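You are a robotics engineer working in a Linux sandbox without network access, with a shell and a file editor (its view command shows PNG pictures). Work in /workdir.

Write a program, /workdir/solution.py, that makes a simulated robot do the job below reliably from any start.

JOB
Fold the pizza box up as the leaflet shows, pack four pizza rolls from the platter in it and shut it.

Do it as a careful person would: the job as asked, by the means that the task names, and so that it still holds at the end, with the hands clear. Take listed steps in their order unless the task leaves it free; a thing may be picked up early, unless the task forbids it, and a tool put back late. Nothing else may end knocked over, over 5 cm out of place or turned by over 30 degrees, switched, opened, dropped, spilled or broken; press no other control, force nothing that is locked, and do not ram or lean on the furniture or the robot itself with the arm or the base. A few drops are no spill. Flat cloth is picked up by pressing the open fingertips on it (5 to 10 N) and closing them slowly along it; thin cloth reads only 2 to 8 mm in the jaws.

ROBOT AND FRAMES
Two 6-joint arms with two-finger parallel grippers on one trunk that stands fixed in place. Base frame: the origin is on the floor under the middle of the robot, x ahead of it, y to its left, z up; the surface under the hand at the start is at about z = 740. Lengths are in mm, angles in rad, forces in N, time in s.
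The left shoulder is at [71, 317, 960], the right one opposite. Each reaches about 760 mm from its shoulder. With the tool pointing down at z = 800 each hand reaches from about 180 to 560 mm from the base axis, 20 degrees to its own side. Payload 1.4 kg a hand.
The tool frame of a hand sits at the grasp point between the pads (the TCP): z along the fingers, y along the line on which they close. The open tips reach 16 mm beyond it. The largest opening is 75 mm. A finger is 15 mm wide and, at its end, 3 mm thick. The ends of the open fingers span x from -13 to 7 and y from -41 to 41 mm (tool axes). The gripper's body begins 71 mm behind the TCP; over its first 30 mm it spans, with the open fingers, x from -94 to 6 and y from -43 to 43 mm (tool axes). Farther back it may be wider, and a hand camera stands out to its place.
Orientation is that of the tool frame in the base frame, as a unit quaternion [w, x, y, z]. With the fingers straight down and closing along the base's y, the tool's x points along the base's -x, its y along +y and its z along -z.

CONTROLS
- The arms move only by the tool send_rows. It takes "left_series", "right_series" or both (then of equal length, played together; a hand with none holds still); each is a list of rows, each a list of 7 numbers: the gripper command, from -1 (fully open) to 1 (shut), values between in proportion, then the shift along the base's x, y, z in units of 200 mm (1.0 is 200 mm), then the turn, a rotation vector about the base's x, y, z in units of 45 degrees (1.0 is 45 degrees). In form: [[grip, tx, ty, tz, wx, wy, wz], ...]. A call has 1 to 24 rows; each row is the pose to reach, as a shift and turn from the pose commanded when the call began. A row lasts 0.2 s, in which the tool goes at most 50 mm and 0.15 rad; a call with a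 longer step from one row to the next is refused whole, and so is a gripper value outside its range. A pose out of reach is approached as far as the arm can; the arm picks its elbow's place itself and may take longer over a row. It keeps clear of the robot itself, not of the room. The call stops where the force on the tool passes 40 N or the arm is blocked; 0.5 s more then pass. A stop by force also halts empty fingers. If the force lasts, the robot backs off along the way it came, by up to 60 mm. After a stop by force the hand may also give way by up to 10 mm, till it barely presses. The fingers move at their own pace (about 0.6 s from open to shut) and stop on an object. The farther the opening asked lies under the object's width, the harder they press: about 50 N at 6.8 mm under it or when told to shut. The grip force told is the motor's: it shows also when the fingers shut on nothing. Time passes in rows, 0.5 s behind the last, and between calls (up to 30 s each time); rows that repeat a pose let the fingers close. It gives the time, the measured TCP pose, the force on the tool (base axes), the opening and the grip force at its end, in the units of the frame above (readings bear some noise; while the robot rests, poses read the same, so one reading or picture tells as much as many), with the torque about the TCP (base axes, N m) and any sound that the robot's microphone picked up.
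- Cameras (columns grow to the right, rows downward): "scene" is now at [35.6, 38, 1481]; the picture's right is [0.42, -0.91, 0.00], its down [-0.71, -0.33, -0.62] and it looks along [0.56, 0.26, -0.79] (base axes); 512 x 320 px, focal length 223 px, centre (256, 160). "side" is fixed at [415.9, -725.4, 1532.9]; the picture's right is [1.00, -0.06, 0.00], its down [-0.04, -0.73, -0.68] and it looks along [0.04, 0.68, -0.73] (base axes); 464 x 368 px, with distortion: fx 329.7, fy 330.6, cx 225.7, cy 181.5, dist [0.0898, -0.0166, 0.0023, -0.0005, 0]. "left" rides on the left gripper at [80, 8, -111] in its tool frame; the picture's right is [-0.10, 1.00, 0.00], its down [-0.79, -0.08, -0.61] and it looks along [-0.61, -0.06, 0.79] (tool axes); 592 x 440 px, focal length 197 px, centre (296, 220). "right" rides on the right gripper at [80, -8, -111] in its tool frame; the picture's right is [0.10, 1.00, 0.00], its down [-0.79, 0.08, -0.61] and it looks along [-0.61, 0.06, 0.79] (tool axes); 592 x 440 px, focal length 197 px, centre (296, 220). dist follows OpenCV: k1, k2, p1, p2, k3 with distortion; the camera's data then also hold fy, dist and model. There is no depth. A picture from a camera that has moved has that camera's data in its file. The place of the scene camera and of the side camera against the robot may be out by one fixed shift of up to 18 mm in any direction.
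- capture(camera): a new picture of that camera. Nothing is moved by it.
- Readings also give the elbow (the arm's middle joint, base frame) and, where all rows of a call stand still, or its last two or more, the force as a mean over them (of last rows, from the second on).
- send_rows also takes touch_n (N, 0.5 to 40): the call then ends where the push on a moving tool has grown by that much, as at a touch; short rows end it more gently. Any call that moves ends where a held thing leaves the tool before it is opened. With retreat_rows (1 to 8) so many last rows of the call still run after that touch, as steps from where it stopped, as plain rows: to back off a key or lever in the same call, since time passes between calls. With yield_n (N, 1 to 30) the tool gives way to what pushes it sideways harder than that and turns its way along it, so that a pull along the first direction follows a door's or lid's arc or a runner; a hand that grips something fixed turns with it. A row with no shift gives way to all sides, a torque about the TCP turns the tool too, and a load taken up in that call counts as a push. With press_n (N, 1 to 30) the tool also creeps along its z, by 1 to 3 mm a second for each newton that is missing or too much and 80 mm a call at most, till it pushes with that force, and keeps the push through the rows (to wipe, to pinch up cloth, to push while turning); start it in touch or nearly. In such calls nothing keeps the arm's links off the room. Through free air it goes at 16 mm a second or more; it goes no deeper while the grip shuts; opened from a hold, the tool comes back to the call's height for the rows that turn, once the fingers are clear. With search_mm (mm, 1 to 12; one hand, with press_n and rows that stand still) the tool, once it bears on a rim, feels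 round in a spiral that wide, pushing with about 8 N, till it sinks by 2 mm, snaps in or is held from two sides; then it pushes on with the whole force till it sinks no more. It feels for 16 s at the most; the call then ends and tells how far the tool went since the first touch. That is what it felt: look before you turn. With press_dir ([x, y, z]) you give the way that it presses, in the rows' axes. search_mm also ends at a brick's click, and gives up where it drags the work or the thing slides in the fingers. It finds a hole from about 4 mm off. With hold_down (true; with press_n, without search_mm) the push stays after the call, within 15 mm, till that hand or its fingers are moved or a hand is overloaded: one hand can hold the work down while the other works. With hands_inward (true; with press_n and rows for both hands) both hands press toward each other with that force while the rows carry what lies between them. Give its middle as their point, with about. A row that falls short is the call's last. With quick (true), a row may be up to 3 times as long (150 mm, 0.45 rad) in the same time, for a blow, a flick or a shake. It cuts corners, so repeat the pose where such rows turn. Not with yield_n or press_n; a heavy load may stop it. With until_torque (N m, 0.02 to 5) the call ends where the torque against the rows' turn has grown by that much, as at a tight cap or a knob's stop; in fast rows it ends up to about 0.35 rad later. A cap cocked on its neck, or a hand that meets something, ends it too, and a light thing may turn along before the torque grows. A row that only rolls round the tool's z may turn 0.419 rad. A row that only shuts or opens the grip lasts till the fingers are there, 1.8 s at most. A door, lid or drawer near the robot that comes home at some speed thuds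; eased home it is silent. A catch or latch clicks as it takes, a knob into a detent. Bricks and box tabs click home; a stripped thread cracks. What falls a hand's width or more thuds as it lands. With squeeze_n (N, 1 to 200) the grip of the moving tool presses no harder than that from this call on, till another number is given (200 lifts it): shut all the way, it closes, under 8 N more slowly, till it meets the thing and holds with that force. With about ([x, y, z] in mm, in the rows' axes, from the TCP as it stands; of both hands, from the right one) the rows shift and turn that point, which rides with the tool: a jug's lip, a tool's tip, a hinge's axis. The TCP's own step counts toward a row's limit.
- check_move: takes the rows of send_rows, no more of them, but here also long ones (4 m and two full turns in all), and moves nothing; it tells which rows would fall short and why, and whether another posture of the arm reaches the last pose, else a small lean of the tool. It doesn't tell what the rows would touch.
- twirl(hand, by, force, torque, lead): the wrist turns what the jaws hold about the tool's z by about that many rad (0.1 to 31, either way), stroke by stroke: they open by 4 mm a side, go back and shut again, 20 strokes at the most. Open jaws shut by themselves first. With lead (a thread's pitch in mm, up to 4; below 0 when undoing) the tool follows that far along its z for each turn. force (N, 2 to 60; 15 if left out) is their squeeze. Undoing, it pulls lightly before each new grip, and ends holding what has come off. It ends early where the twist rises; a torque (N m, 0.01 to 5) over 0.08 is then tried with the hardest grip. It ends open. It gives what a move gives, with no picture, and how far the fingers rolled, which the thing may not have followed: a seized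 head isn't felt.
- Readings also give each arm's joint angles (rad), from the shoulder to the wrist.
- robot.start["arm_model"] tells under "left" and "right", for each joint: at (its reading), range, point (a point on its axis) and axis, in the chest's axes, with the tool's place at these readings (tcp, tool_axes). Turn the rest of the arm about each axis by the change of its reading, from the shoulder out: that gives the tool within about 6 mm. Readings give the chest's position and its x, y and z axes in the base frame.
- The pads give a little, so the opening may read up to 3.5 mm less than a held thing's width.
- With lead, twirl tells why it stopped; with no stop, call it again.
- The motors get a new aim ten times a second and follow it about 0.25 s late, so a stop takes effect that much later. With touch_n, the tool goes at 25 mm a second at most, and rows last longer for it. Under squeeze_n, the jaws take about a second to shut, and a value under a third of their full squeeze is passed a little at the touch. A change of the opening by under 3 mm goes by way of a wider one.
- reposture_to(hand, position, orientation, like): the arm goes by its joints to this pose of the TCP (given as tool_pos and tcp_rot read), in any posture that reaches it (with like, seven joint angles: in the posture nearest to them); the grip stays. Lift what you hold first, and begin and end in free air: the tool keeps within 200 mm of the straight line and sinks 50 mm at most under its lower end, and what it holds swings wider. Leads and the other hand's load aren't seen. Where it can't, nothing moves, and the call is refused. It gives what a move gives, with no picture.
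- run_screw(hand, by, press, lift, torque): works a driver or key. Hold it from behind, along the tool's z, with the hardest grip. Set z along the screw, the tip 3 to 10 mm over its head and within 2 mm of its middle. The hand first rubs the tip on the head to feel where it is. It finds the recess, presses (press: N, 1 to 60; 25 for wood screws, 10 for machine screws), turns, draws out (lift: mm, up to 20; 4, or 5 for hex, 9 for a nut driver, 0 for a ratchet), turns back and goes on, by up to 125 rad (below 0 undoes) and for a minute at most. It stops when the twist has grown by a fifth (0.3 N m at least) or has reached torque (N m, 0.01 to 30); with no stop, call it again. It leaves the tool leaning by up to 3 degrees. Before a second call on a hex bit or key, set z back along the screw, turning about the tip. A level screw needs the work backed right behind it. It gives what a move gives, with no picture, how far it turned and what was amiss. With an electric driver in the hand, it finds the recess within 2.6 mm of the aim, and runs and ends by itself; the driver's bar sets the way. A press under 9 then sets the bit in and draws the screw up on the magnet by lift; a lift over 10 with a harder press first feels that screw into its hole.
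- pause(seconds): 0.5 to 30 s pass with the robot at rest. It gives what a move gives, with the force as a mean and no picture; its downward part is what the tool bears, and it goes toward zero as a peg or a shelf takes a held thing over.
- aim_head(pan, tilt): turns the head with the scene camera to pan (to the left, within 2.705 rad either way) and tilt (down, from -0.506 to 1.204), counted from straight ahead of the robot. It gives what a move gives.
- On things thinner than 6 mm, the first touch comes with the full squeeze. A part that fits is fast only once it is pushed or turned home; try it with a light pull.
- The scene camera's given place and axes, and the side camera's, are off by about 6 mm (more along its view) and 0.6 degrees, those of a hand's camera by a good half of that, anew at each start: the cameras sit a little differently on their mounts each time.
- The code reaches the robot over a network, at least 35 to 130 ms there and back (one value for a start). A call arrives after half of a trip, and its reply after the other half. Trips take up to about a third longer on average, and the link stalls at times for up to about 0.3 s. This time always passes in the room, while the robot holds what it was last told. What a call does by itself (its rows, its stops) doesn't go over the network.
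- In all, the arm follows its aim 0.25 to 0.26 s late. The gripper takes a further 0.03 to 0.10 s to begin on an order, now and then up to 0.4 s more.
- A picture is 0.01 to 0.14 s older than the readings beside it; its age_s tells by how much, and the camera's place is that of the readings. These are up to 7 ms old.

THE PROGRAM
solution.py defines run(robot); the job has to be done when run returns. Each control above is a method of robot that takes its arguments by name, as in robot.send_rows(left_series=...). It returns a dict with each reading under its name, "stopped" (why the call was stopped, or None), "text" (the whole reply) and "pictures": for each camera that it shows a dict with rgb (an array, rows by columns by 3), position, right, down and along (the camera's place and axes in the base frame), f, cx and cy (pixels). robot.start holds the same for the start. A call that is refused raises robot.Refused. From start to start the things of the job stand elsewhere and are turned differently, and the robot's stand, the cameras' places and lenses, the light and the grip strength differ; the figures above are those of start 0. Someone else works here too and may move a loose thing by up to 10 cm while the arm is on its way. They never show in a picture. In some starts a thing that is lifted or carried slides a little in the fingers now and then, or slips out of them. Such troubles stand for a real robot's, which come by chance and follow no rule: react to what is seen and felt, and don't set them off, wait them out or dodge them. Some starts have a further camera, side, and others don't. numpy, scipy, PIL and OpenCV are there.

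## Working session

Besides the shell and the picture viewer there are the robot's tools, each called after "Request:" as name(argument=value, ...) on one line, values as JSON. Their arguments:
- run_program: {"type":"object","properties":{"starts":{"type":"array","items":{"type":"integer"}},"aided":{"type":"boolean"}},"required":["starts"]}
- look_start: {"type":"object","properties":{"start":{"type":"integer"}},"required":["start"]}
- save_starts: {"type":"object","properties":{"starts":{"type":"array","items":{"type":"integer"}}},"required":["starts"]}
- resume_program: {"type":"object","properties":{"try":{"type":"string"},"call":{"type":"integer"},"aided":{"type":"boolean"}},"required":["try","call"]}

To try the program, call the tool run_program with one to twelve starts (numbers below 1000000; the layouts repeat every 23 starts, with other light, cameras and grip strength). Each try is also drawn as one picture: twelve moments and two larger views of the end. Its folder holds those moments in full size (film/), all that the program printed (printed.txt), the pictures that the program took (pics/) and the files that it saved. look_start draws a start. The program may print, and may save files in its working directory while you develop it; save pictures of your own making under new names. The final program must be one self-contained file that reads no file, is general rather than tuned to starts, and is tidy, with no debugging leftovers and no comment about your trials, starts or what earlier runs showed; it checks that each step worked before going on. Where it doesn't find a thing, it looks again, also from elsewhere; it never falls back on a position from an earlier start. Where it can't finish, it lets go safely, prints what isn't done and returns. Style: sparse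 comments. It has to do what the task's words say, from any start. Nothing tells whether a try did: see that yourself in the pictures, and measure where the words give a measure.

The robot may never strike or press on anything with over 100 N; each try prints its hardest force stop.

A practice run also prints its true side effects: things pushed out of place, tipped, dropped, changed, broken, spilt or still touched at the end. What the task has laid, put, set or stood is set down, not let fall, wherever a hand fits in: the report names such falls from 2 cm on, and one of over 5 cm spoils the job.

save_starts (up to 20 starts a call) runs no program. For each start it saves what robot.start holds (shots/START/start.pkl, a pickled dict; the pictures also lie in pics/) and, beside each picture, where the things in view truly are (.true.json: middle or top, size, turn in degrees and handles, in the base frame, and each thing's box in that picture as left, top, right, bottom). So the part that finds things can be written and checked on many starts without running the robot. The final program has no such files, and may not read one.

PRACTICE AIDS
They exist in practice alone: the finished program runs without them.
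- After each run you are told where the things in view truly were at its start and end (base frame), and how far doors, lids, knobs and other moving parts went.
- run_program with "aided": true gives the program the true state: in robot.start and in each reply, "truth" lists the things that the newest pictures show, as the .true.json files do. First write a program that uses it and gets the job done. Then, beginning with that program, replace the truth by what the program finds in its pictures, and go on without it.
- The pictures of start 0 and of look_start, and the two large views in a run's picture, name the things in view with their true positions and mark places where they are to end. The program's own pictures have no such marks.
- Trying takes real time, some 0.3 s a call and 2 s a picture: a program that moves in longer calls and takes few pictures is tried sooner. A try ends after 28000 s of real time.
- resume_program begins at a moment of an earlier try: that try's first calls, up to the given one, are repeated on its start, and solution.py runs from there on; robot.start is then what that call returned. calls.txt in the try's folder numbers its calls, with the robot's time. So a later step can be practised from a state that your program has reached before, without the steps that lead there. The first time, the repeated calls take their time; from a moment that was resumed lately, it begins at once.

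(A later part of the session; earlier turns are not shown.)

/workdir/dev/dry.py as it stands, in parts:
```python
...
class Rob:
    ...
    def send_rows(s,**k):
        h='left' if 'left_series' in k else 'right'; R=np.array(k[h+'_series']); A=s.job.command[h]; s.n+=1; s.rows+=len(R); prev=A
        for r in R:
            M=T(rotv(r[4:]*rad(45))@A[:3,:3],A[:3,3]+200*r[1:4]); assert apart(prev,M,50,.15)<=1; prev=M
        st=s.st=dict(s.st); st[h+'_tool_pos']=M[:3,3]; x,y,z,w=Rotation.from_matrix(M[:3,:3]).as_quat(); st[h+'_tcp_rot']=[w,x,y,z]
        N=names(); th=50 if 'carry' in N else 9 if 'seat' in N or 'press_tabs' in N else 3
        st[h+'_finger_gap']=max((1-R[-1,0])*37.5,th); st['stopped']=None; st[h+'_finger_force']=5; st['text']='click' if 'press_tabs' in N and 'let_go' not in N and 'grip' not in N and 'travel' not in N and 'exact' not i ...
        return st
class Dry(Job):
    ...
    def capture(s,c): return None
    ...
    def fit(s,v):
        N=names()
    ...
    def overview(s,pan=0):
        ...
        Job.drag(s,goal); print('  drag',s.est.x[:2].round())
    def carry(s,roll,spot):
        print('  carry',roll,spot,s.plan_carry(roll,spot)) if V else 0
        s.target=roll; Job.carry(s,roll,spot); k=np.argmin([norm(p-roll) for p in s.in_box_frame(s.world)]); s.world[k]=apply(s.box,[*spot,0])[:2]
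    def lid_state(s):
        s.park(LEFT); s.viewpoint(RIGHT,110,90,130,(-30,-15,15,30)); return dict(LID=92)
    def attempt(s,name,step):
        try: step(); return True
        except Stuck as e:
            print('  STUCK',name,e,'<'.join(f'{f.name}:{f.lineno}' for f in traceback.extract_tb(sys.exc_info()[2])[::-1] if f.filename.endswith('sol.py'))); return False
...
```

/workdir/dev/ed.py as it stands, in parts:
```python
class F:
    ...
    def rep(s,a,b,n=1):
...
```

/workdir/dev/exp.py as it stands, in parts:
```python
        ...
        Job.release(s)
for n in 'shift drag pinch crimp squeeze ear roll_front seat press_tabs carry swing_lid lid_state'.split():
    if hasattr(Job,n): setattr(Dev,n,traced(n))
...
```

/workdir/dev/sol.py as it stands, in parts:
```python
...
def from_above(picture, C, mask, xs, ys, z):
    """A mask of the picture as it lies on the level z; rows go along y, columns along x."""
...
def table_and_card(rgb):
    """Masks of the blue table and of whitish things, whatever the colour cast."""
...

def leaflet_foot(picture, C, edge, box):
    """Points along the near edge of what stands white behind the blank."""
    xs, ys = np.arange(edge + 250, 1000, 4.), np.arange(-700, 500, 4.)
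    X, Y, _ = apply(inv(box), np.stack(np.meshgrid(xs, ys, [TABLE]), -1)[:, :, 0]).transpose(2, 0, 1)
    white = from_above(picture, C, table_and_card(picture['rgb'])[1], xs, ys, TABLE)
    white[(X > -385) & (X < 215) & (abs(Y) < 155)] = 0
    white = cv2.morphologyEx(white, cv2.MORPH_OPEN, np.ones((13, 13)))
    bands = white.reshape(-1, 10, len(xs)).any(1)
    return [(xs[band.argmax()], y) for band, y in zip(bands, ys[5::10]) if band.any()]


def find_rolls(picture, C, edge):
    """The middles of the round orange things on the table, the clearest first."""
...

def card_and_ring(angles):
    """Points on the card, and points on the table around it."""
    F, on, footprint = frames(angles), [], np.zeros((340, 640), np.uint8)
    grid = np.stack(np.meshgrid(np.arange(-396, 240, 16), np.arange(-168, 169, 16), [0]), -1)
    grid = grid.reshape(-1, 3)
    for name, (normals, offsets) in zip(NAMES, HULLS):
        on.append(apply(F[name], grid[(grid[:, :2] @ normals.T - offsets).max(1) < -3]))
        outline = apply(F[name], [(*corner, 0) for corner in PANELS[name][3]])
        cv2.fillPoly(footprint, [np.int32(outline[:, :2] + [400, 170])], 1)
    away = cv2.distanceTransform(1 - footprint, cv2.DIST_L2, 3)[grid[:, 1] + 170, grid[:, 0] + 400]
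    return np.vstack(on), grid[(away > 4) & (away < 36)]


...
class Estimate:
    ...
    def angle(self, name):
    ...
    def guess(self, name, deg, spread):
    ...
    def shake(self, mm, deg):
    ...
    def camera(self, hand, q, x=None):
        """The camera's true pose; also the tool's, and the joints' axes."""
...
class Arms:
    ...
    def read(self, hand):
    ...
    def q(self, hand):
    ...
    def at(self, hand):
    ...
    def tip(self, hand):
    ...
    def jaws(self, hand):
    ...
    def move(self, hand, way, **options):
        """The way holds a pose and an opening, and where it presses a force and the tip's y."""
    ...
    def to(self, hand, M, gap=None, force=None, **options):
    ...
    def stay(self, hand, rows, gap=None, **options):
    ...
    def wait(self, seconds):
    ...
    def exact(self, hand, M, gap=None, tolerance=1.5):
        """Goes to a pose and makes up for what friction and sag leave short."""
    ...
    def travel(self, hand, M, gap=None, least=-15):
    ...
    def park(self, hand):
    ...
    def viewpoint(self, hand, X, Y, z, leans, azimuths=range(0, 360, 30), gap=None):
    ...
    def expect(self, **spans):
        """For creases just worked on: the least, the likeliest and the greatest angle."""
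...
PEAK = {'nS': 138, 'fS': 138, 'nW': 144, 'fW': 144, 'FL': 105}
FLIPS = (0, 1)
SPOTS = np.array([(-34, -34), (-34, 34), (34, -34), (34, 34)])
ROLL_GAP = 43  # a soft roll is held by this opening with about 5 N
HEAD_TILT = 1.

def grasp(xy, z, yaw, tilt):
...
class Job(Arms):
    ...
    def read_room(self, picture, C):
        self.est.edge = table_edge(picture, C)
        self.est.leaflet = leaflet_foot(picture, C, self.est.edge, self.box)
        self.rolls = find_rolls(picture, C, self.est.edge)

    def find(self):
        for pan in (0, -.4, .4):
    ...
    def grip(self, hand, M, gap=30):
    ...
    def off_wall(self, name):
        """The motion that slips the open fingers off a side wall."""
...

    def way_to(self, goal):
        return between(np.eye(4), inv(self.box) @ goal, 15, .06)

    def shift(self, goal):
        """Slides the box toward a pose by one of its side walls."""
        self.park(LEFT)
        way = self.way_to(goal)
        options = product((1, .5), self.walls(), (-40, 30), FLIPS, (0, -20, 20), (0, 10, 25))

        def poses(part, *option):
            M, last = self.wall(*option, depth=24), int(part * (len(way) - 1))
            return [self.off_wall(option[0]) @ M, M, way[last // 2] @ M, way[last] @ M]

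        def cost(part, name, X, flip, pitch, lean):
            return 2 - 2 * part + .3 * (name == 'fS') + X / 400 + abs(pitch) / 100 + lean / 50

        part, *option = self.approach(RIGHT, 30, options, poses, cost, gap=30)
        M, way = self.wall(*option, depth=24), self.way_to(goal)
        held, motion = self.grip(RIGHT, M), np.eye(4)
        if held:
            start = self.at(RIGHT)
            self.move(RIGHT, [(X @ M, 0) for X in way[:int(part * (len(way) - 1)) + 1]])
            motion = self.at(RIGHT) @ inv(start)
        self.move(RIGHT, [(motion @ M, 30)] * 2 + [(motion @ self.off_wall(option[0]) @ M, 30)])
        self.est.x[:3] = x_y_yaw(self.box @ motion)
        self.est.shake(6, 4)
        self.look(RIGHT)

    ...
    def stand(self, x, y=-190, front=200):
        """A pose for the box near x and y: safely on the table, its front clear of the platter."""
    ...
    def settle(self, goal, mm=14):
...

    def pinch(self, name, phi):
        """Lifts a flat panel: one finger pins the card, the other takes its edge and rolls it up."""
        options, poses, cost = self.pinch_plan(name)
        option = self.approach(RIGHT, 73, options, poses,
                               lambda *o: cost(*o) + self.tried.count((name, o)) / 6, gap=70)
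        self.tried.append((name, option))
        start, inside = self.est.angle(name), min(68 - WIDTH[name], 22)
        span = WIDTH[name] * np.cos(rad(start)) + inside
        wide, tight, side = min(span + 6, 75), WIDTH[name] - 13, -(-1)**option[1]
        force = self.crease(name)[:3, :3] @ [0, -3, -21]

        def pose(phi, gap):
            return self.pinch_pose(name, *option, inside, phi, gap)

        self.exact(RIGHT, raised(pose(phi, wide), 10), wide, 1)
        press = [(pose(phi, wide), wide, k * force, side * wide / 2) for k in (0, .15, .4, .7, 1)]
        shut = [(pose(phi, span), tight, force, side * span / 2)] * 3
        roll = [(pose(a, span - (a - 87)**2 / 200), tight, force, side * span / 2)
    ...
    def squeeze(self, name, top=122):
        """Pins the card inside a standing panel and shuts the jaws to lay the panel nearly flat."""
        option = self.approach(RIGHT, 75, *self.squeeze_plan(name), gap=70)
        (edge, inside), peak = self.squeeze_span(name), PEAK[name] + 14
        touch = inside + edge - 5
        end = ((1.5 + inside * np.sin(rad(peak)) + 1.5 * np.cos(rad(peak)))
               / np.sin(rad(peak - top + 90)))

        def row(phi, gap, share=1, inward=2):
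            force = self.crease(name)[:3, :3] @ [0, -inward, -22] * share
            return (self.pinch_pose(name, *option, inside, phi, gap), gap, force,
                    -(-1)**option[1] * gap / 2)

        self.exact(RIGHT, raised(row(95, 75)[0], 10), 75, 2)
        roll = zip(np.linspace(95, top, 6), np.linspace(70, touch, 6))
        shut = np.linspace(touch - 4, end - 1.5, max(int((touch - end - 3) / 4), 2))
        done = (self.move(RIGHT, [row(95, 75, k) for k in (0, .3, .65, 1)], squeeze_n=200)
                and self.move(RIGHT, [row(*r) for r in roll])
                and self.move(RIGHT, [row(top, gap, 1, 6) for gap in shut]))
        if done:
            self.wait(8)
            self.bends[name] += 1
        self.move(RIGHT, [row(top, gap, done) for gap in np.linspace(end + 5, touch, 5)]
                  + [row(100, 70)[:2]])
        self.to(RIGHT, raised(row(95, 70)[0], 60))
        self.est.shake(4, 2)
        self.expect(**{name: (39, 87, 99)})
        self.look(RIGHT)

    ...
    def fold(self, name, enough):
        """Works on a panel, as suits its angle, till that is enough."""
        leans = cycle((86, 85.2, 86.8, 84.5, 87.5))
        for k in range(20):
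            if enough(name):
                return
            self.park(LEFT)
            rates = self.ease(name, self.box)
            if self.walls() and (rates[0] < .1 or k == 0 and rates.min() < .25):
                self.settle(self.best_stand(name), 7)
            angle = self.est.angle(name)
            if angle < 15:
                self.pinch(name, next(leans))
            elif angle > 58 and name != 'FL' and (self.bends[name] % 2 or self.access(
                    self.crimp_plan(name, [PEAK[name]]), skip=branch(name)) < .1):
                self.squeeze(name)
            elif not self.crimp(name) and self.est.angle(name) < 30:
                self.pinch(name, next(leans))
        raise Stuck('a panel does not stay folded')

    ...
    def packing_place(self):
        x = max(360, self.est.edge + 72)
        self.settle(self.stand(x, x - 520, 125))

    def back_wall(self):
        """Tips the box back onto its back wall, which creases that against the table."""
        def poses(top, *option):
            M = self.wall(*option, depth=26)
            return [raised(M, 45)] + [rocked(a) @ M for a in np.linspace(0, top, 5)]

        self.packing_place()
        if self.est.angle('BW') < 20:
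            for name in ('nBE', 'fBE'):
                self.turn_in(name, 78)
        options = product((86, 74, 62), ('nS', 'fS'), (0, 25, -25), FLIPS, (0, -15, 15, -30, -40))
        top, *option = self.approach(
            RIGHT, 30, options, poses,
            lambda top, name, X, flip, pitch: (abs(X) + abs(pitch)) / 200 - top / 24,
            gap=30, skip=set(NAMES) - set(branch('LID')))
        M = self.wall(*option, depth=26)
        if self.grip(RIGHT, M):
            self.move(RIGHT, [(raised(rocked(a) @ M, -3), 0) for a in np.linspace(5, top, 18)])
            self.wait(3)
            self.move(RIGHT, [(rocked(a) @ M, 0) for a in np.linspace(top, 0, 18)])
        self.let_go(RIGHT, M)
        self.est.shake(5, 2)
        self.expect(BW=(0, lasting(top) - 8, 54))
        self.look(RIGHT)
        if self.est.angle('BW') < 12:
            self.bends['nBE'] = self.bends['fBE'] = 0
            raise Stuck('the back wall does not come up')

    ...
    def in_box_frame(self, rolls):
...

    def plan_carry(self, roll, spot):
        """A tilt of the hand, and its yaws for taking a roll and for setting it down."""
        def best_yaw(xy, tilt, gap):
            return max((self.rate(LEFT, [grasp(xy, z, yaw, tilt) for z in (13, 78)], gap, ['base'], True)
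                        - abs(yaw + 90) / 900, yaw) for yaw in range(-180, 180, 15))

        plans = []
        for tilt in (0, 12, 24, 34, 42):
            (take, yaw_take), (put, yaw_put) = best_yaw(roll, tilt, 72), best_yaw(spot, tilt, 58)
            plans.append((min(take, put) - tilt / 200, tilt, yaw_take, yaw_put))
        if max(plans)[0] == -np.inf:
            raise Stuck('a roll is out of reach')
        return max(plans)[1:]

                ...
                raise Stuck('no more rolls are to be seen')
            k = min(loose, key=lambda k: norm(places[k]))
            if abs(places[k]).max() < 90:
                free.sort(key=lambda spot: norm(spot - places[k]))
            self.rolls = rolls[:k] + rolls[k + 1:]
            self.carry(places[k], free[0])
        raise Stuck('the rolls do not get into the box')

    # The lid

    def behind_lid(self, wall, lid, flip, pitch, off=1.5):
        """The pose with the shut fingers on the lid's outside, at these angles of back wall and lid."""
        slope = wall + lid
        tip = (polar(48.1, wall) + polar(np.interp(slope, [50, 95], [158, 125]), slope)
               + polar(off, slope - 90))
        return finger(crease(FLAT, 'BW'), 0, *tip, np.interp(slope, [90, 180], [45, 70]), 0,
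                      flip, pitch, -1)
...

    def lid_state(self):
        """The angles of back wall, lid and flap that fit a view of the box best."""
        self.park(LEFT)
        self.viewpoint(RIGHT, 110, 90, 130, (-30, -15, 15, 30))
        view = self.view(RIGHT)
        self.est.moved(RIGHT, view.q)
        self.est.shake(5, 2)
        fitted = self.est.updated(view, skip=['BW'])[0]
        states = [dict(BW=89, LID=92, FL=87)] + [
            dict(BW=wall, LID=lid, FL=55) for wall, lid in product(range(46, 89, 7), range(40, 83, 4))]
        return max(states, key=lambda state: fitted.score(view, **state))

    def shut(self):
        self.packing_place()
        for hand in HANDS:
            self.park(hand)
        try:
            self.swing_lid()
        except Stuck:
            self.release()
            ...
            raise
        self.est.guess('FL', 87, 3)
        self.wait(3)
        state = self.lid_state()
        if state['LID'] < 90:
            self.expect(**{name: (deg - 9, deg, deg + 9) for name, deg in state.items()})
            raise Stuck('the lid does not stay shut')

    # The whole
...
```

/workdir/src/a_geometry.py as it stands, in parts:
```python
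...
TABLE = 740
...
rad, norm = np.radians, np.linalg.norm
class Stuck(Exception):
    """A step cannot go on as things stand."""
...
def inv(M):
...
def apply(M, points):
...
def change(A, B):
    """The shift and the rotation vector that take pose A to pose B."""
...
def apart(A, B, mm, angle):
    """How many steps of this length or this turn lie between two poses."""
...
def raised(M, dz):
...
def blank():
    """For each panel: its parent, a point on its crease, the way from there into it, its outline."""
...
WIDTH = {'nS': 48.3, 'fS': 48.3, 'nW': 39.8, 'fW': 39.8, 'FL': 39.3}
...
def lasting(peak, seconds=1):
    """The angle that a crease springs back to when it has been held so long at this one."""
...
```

```bash
cd /workdir; cp -r src tmp/src_before_ctx2; cat > tmp/e1.py <<'E'
import sys; sys.path.insert(0,'dev')
from ed import F
b=F('b')
b.rep('''def leaflet_foot(picture, C, edge, box):
    """Points along the near edge of what stands white behind the blank."""
    xs, ys = np.arange(edge + 250, 1000, 4.), np.arange(-700, 500, 4.)
    X, Y, _ = apply(inv(box), np.stack(np.meshgrid(xs, ys, [TABLE]), -1)[:, :, 0]).transpose(2, 0, 1)
    white = from_above(picture, C, table_and_card(picture['rgb'])[1], xs, ys, TABLE)
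    white[(X > -385) & (X < 215) & (abs(Y) < 155)] = 0
''','''def leaflet_foot(picture, C, edge, box, rolls):
    """Points along the near edge of what is white and is neither the blank nor the platter."""
    xs, ys = np.arange(edge + 250, 1000, 4.), np.arange(-700, 500, 4.)
    grid = np.stack(np.meshgrid(xs, ys, [TABLE]), -1)[:, :, 0]
    X, Y, _ = apply(inv(box), grid).transpose(2, 0, 1)
    white = from_above(picture, C, table_and_card(picture['rgb'])[1], xs, ys, TABLE)
    white[(X > -385) & (X < 215) & (abs(Y) < 155)] = 0
    for xy in rolls:
        white[norm(grid[..., :2] - xy, axis=-1) < 75] = 0
''')
b.rep('''def card_and_ring(angles):''','''def print_on_top(picture, C):
    """Whether the lid's red lettering lies over the middle of the box; C is in the box frame."""
    grid = np.arange(-60, 61, 2.)
    R, G = (np.float32(from_above(picture, C, picture['rgb'][..., k], grid, grid, 50))
            for k in (0, 1))
    redness = (R - G) / (R + G + 10)
    rows, _ = np.nonzero(redness - np.median(redness) > .1)
    return len(rows) > 150 and abs(grid[rows].mean()) < 16


def card_and_ring(angles):''')
d=F('d')
d.rep('''SPOTS = np.array([(-34, -34), (-34, 34), (34, -34), (34, 34)])
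ROLL_GAP = 43  # a soft roll is held by this opening with about 5 N
''','''SPOTS = np.array([(-37, -37), (-37, 37), (37, -37), (37, 37)])
SHUT = dict(BW=89, LID=92, FL=87)
''')
d.rep('''        self.est.leaflet = leaflet_foot(picture, C, self.est.edge, self.box)
        self.rolls = find_rolls(picture, C, self.est.edge)
''','''        self.rolls = find_rolls(picture, C, self.est.edge)
        self.est.leaflet = leaflet_foot(picture, C, self.est.edge, self.box, self.rolls)
''')
d.rep('''    def way_to(self, goal):''','''    def take_wall(self, name, M):
        gap = np.clip(self.est.angle(name) / 2, 28, 42)
        self.exact(RIGHT, self.off_wall(name) @ M, gap, 2.5)
        return self.grip(RIGHT, M, gap)

    def way_to(self, goal):''')
d.rep("held, motion = self.grip(RIGHT, M), np.eye(4)","held, motion = self.take_wall(option[0], M), np.eye(4)")
d.rep('''        if self.grip(RIGHT, M):
            self.move(RIGHT, [(raised(rocked''','''        if self.take_wall(option[0], M):
            self.move(RIGHT, [(raised(rocked''')
d.rep('''    def pinch(self, name, phi):
        """Lifts a flat panel: one finger pins the card, the other takes its edge and rolls it up."""
''','''    def pinch(self, name):
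        """Lifts a flat panel: one finger pins the card, the other rolls the panel's edge up."""
        k = sum(tried == name for tried, _ in self.tried)
        phi, margin = (86, 85.2, 86.8, 84.5, 87.5)[k % 5], (6, 6, 11)[k % 3]
''')
d.rep('''        start, inside = self.est.angle(name), min(68 - WIDTH[name], 22)
        span = WIDTH[name] * np.cos(rad(start)) + inside
        wide, tight, side = min(span + 6, 75), WIDTH[name] - 13, -(-1)**option[1]
''','''        start, inside = self.est.angle(name), min(74 - margin - WIDTH[name], 22)
        span = WIDTH[name] * np.cos(rad(start)) + inside
        wide, tight, side = span + margin, WIDTH[name] - 13, -(-1)**option[1]
''')
d.rep('''        leans = cycle((86, 85.2, 86.8, 84.5, 87.5))
''','')
d.rep("self.pinch(name, next(leans))","self.pinch(name)",2)
d.rep('''        self.expect(**{name: (39, 87, 99)})
''','''        rest = lasting(PEAK[name] if name in ('nS', 'fS') else peak, 8)
        self.expect(**{name: (rest - 45, rest, rest + 4)})
''')
d.rep("self.settle(self.stand(x, x - 520, 125))","self.settle(self.stand(x, x - 470, 125))")
d.span('    def plan_carry(self, roll, spot):','    # The lid','''    def turns(self, xy, gap):
        """For each tilt of the hand at a roll's place: how good it is, the best yaw, the tilt."""
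        def rate(*turn):
            return self.rate(LEFT, [grasp(xy, z, *turn) for z in (19, 78)], gap, ['base'], True)

        return [max((rate(yaw, tilt) - abs(yaw + 90) / 900 - tilt / 200, yaw, tilt)
                    for yaw in range(-190, -19, 15)) for tilt in (0, 12, 24, 34, 42)]

    def plan_carry(self, rolls):
        """A loose roll, a free spot, and the hand's yaw and tilt at each of them."""
        places = self.in_box_frame(rolls)
        free = [spot for spot in SPOTS if all(norm(xy - spot) > 22 for xy in places)]
        loose = [k for k, xy in enumerate(places) if norm(SPOTS - xy, axis=1).min() > 22]
        for k in sorted(loose, key=lambda k: norm(places[k])):
            roll, self.rolls = places[k], rolls[:k] + rolls[k + 1:]
            takes, inside = self.turns(roll, 72), abs(roll).max() < 90
            for spot in sorted(free, key=lambda spot: inside * norm(spot - roll)):
                score, take, put = max((min(a[0], b[0]) - abs(a[2] - b[2]) / 12, a[1:], b[1:])
                                       for a, b in product(takes, self.turns(spot, 48))
                                       if abs(a[2] - b[2]) <= 12)
                if score > -np.inf:
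                    return roll, take, spot, put
        raise Stuck('no more rolls are to be had')

    def rolls_in_view(self, hand, picture):
        C = self.est.camera(hand, self.q(hand))[0]
        return self.in_box_frame(find_rolls(picture, C, self.est.edge))

    def holds_roll(self):
        return (self.opening[LEFT] == 0 and 30 < self.jaws(LEFT) < 55
                and self.last['left_finger_force'] > .7)

    def pick(self, roll, turn):
        """Takes a roll, unless it or a neighbour has been moved; gives the place where it lay."""
        self.travel(LEFT, grasp(roll, 85, *turn), 72)
        seen = self.rolls_in_view(LEFT, self.capture(LEFT))
        roll = next((xy for xy in seen if norm(xy - roll) < 30), None)
        if roll is None:
            return None
        self.exact(LEFT, grasp(roll, 42, *turn), 72, 2)
        M, seen = grasp(roll, 13, *turn), self.rolls_in_view(LEFT, self.capture(LEFT))
        others = [xy for xy in seen if norm(xy - roll) > 18]
        tips = apply(M, [[0, -37, 16], [0, 37, 16]])[:, :2]
        if len(others) < len(seen) and all(norm(tips - xy, axis=1).min() > 22 for xy in others):
            self.to(LEFT, M, step=15)
            if self.tip(LEFT)[2] < 19:
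                self.stay(LEFT, 1, 0, squeeze_n=3)  # rolls are crushed by about 8 N
                self.stay(LEFT, 4)
            self.to(LEFT, grasp(roll, 45, *turn), step=15)
        self.bias[LEFT] = np.zeros(3)
        return roll

    def set_down(self, xy, turn):
        self.exact(LEFT, grasp(xy, 36, *turn), None, 2)
        if self.holds_roll():
            self.to(LEFT, grasp(xy, 11, *turn), step=12)
        self.stay(LEFT, 3, 60, squeeze_n=200)
        self.to(LEFT, grasp(xy, 85, *turn))

    def carry(self, roll, take, spot, put):
        roll, before = self.pick(roll, take), self.box
        if self.holds_roll() and roll[0] > 155:
            self.to(LEFT, grasp((155, spot[1]), 45, *put), step=30)
            if not self.fit(self.view(LEFT)) or apart(before, self.box, 20, .15) > 1:
                place = apply(inv(self.box) @ before, [*roll, 0])[:2]
                take = take[0] + np.degrees(change(self.box, before)[1][2]), take[1]
                self.to(LEFT, grasp(place, 45, *take), step=30)
                self.set_down(place, take)
                raise Stuck('the box is no longer where it was')
        if self.holds_roll():
            way = raised(self.at(LEFT), 29), grasp(spot, 74, *put)
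            self.move(LEFT, [(M, 0) for M in way], step=30)
            self.set_down(spot, put)
        else:
            self.to(LEFT, raised(self.at(LEFT), 40), 72, squeeze_n=200)

    def pack(self):
        self.packing_place()
        for _ in range(10):
            for pan in (0, .45, -.3):
                rolls = find_rolls(*self.overview(pan), self.est.edge)
                if len(rolls) >= 4:
                    break
            if sum(abs(xy).max() < 80 for xy in self.in_box_frame(rolls)) >= 4:
                self.rolls = rolls
                return
            self.carry(*self.plan_carry(rolls))
        raise Stuck('the rolls do not get into the box')

''')
d.span('    def lid_state(self):','    def shut(self):','''    def check_lid(self):
        """A shut lid shows its print and hides the rolls; of an open one the angles are noted."""
        self.park(LEFT)
        for name, deg in SHUT.items():
            self.est.guess(name, deg, 1)
        self.unsure = {}
        for place in ((110, 90, 130), (135, 50, 110)):
            self.viewpoint(RIGHT, *place, (-30, -15, 15, 30))
            view = self.view(RIGHT)
            self.est.shake(8, 3)
            self.fit(view)
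            rolls = [xy for xy in self.rolls_in_view(RIGHT, view.picture) if abs(xy).max() < 90]
            C = inv(self.box) @ self.est.camera(RIGHT, view.q)[0]
            if not rolls and print_on_top(view.picture, C):
                return
        states = [dict(BW=wall, LID=lid, FL=55)
                  for wall, lid in product(range(46, 89, 7), range(40, 83, 4))]
        state = max(states, key=lambda state: self.est.score(view, **state))
        self.expect(**{name: (deg - 9, deg, deg + 9) for name, deg in state.items()})
        raise Stuck('the lid does not stay shut')

''')
d.rep('''        self.est.guess('FL', 87, 3)
        self.wait(3)
        state = self.lid_state()
        if state['LID'] < 90:
            self.expect(**{name: (deg - 9, deg, deg + 9) for name, deg in state.items()})
            raise Stuck('the lid does not stay shut')
''','''        self.wait(3)
        self.check_lid()
''')
E
python3 tmp/e1.py; cat dev/ed.py; head -20 src/a_geometry.py; sed -n 70,90p dev/dry.py
```

```text
class F:
    def __init__(s,p): s.p='/workdir/src/'+{'a':'a_geometry','b':'b_vision','c':'c_arms','d':'d_job'}[p]+'.py'; s.s=open(s.p).read()
    def rep(s,a,b,n=1):
        assert s.s.count(a)==n,(a,s.s.count(a)); s.s=s.s.replace(a,b); s.save(); return s
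    def span(s,a,b,new):
        i=s.s.index(a); j=s.s.index(b,i+1); s.s=s.s[:i]+new+s.s[j:]; s.save(); return s
    def save(s): open(s.p,'w').write(s.s)
"""Folds a pizza box from its flat blank, packs four rolls in it and shuts it.

Lengths are in mm. The box frame stands on the table under the middle of the base panel, X toward
the front wall and Y toward the near side. In panel names n is near and f is far; S is a side,
FE and BE are ears, FW, WT and IW make the front wall, BW is the back wall, W a wing, FL the flap.
"""
import copy
import re
from itertools import cycle, product

import cv2
import numpy as np
from scipy.ndimage import map_coordinates
from scipy.spatial.transform import Rotation

HANDS = LEFT, RIGHT = 'left', 'right'
TABLE = 740
UP = np.array([0, 0, 1.])
DOWN = np.diag([-1., 1, -1])
rad, norm = np.radians, np.linalg.norm
    box=next(t for t in th if t['name']=='pizza box'); rolls={tuple(t['centre'][:2]) for t in th if t['name']=='pizza roll'}
    r=Rob(st); j=r.job=Dry(r); j.est.place([*box['centre'][:2],rad((box['yaw']-90)%360)],1,1); j.est.edge=EDGE[L]; a,b=np.broadcast_to(FOOT[L],2); j.est.leaflet=[(b+(a-b)*y/-320,y) for y in range(-400,41,40)]; j.world=[np.array(x) for x in rolls]; j.rolls=list(j.world)
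    sol.find_rolls=lambda *a:list(j.world)
    print('layout',L,j.est.x[:2],round(np.degrees(j.est.x[2])-90),'edge',EDGE[L],'rolls',len(rolls)); t=time.time()
    j.work(); print('  calls',r.n,'rows',r.rows,'cpu',round(time.time()-t))
```

```bash
cd /workdir; python3 - <<'E'
import re
s=open('dev/dry.py').read()
i=s.index('    def carry(s,roll,spot):'); j=s.index('    def attempt')
s=s[:i]+'''    def carry(s,roll,take,spot,put):
        print('  carry',roll,take,spot,put) if V or max(take[1],put[1])>34 or take[1]!=put[1] else 0
        Job.carry(s,roll,take,spot,put); k=np.argmin([norm(p-roll) for p in s.in_box_frame(s.world)]); s.world[k]=apply(s.box,[*spot,0])[:2]
    def rolls_in_view(s,*a): return s.in_box_frame(s.world)
    def check_lid(s):
        s.park(LEFT); s.viewpoint(RIGHT,110,90,130,(-30,-15,15,30)); s.viewpoint(RIGHT,135,50,110,(-30,-15,15,30))
'''+s[j:]
s=s.replace("th=50 if 'carry'","th=45 if 'carry'")
open('dev/dry.py','w').write(s)
s=open('dev/exp.py').read().replace('swing_lid lid_state','swing_lid check_lid pick'); open('dev/exp.py','w').write(s)
E
sed -i 's/from itertools import cycle, product/from itertools import product/' src/a_geometry.py; grep -n cycle src/*; dev/cfg troubles=3; (OMP_NUM_THREADS=1 python3 dev/dry.py $(seq 0 2 22) > tmp/d0.txt 2>&1 & OMP_NUM_THREADS=1 python3 dev/dry.py $(seq 1 2 21) > tmp/d1.txt 2>&1; wait); cat tmp/d0.txt tmp/d1.txt | tr '\n' ' ' | sed 's/layout/\n&/g; s/  */ /g'
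```

```text
layout 0 [451. -81.] 8 edge 286 rolls 4 shift [ 391. -190.] 0 squeeze nS squeeze nW shift [ 360. -110.] 0 All done. calls 324 rows 1830 cpu 15 
layout 2 [ 414. -140.] 11 edge 278 rolls 4 shift [ 391. -190.] 0 squeeze nS squeeze nW shift [ 360. -110.] 0 All done. calls 324 rows 1854 cpu 11 
layout 4 [ 438. -247.] -31 edge 254 rolls 4 shift [ 385. -193.] 0 squeeze nW shift [ 360. -118.] 0 All done. calls 311 rows 1639 cpu 9 
layout 6 [448. -66.] 19 edge 258 rolls 4 shift [ 391. -190.] 0 squeeze nS squeeze nW shift [ 360. -110.] 0 All done. calls 321 rows 1831 cpu 14 
layout 8 [ 403. -276.] 38 edge 218 rolls 4 shift [ 385. -190.] 0 squeeze nW shift [ 360. -110.] 0 All done. calls 311 rows 1619 cpu 9 
layout 10 [ 496. -164.] 9 edge 348 rolls 4 shift [ 403. -190.] 0 shift [ 427. -190.] 0 squeeze nS shift [ 403. -190.] 0 shift [ 439. -190.] 0 squeeze nW shift [420. -76.] 0 shift [420. -50.] 0 All done. calls 353 rows 1961 cpu 22 
layout 12 [ 390. -195.] 2 edge 204 rolls 4 crimp r (0, 1, 20, 70, 138) 0.08 squeeze nW shift [ 360. -110.] 0 All done. calls 304 rows 1597 cpu 8 
layout 14 [479. -61.] -9 edge 272 rolls 4 crimp r (0, 0, -40, 55, 138) 0.04 shift [ 391. -190.] 0 squeeze nW shift [ 360. -110.] 0 All done. calls 315 rows 1760 cpu 12 
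layout 16 [ 450. -257.] 11 edge 236 rolls 4 shift [ 391. -190.] 0 squeeze nS squeeze nW shift [ 360. -110.] 0 All done. calls 322 rows 1821 cpu 12 
layout 18 [503. -91.] -14 edge 330 rolls 4 shift [ 391. -190.] 0 squeeze nS shift [ 415. -190.] 0 squeeze nW shift [402. -68.] 0 All done. calls 326 rows 1757 cpu 15 
layout 20 [ 447. -263.] 15 edge 278 rolls 4 shift [ 391. -202.] 0 squeeze nS squeeze nW shift [ 360. -127.] 0 shift [ 360. -110.] 0 All done. calls 326 rows 1727 cpu 13 
layout 22 [445. -63.] -1 edge 276 rolls 4 shift [ 391. -190.] 0 squeeze nS squeeze nW shift [ 360. -110.] 0 All done. calls 322 rows 1799 cpu 10 
layout 1 [354. -84.] 1 edge 210 rolls 4 shift [ 391. -160.] 0 shift [ 385. -190.] 0 squeeze nW shift [ 360. -110.] 0 All done. calls 320 rows 1649 cpu 16 
layout 3 [ 484. -270.] -43 edge 286 rolls 4 shift [ 391. -190.] 0 squeeze nW shift [ 360. -110.] 0 All done. calls 314 rows 1748 cpu 10 
layout 5 [ 442. -213.] -44 edge 218 rolls 4 shift [ 385. -190.] 0 squeeze nW shift [ 360. -110.] 0 All done. calls 312 rows 1642 cpu 8 
layout 7 [ 534. -105.] -7 edge 290 rolls 4 pinch r (-45, 1) 0.1 shift [ 391. -190.] 0 squeeze nS squeeze nW shift [ 362. -108.] 0 All done. calls 320 rows 1813 cpu 12 
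layout 9 [ 496. -313.] 9 edge 314 rolls 4 shift [ 391. -212.] 0 squeeze nS squeeze nW shift [ 386. -137.] 0 shift [386. -84.] 0 All done. calls 328 rows 1752 cpu 14 
layout 11 [ 427. -237.] 11 edge 246 rolls 4 shift [ 391. -190.] 0 squeeze nS squeeze nW shift [ 360. -110.] 0 All done. calls 322 rows 1822 cpu 13 
layout 13 [ 450. -240.] -21 edge 324 rolls 4 shift [ 385. -190.] 0 shift [ 415. -190.] 0 squeeze nW shift [396. -74.] 0 carry [ 239. -284.] (-100, 42) [ 37 -37] (-175, 42) All done. calls 319 rows 1705 cpu 12 
layout 15 [ 359. -200.] 21 edge 200 rolls 4 crimp r (45, 1, 20, 84, 138) 0.13 shift [ 385. -190.] 0 squeeze nW shift [ 360. -110.] 0 All done. calls 310 rows 1578 cpu 12 
layout 17 [ 504. -207.] -26 edge 278 rolls 4 shift [ 391. -197.] 0 squeeze nW shift [ 360. -122.] 0 All done. calls 313 rows 1704 cpu 13 
layout 19 [ 418. -198.] 33 edge 272 rolls 4 squeeze nS shift [ 385. -191.] 0 squeeze nW shift [ 360. -116.] 0 All done. calls 320 rows 1751 cpu 14 
layout 21 [ 479. -295.] 6 edge 266 rolls 4 shift [ 391. -190.] 0 squeeze nS squeeze nW shift [ 360. -110.] 0 carry [ 275. -306.] (-85, 42) [37 37] (-175, 42) All done. calls 322 rows 1801 cpu 12 
```

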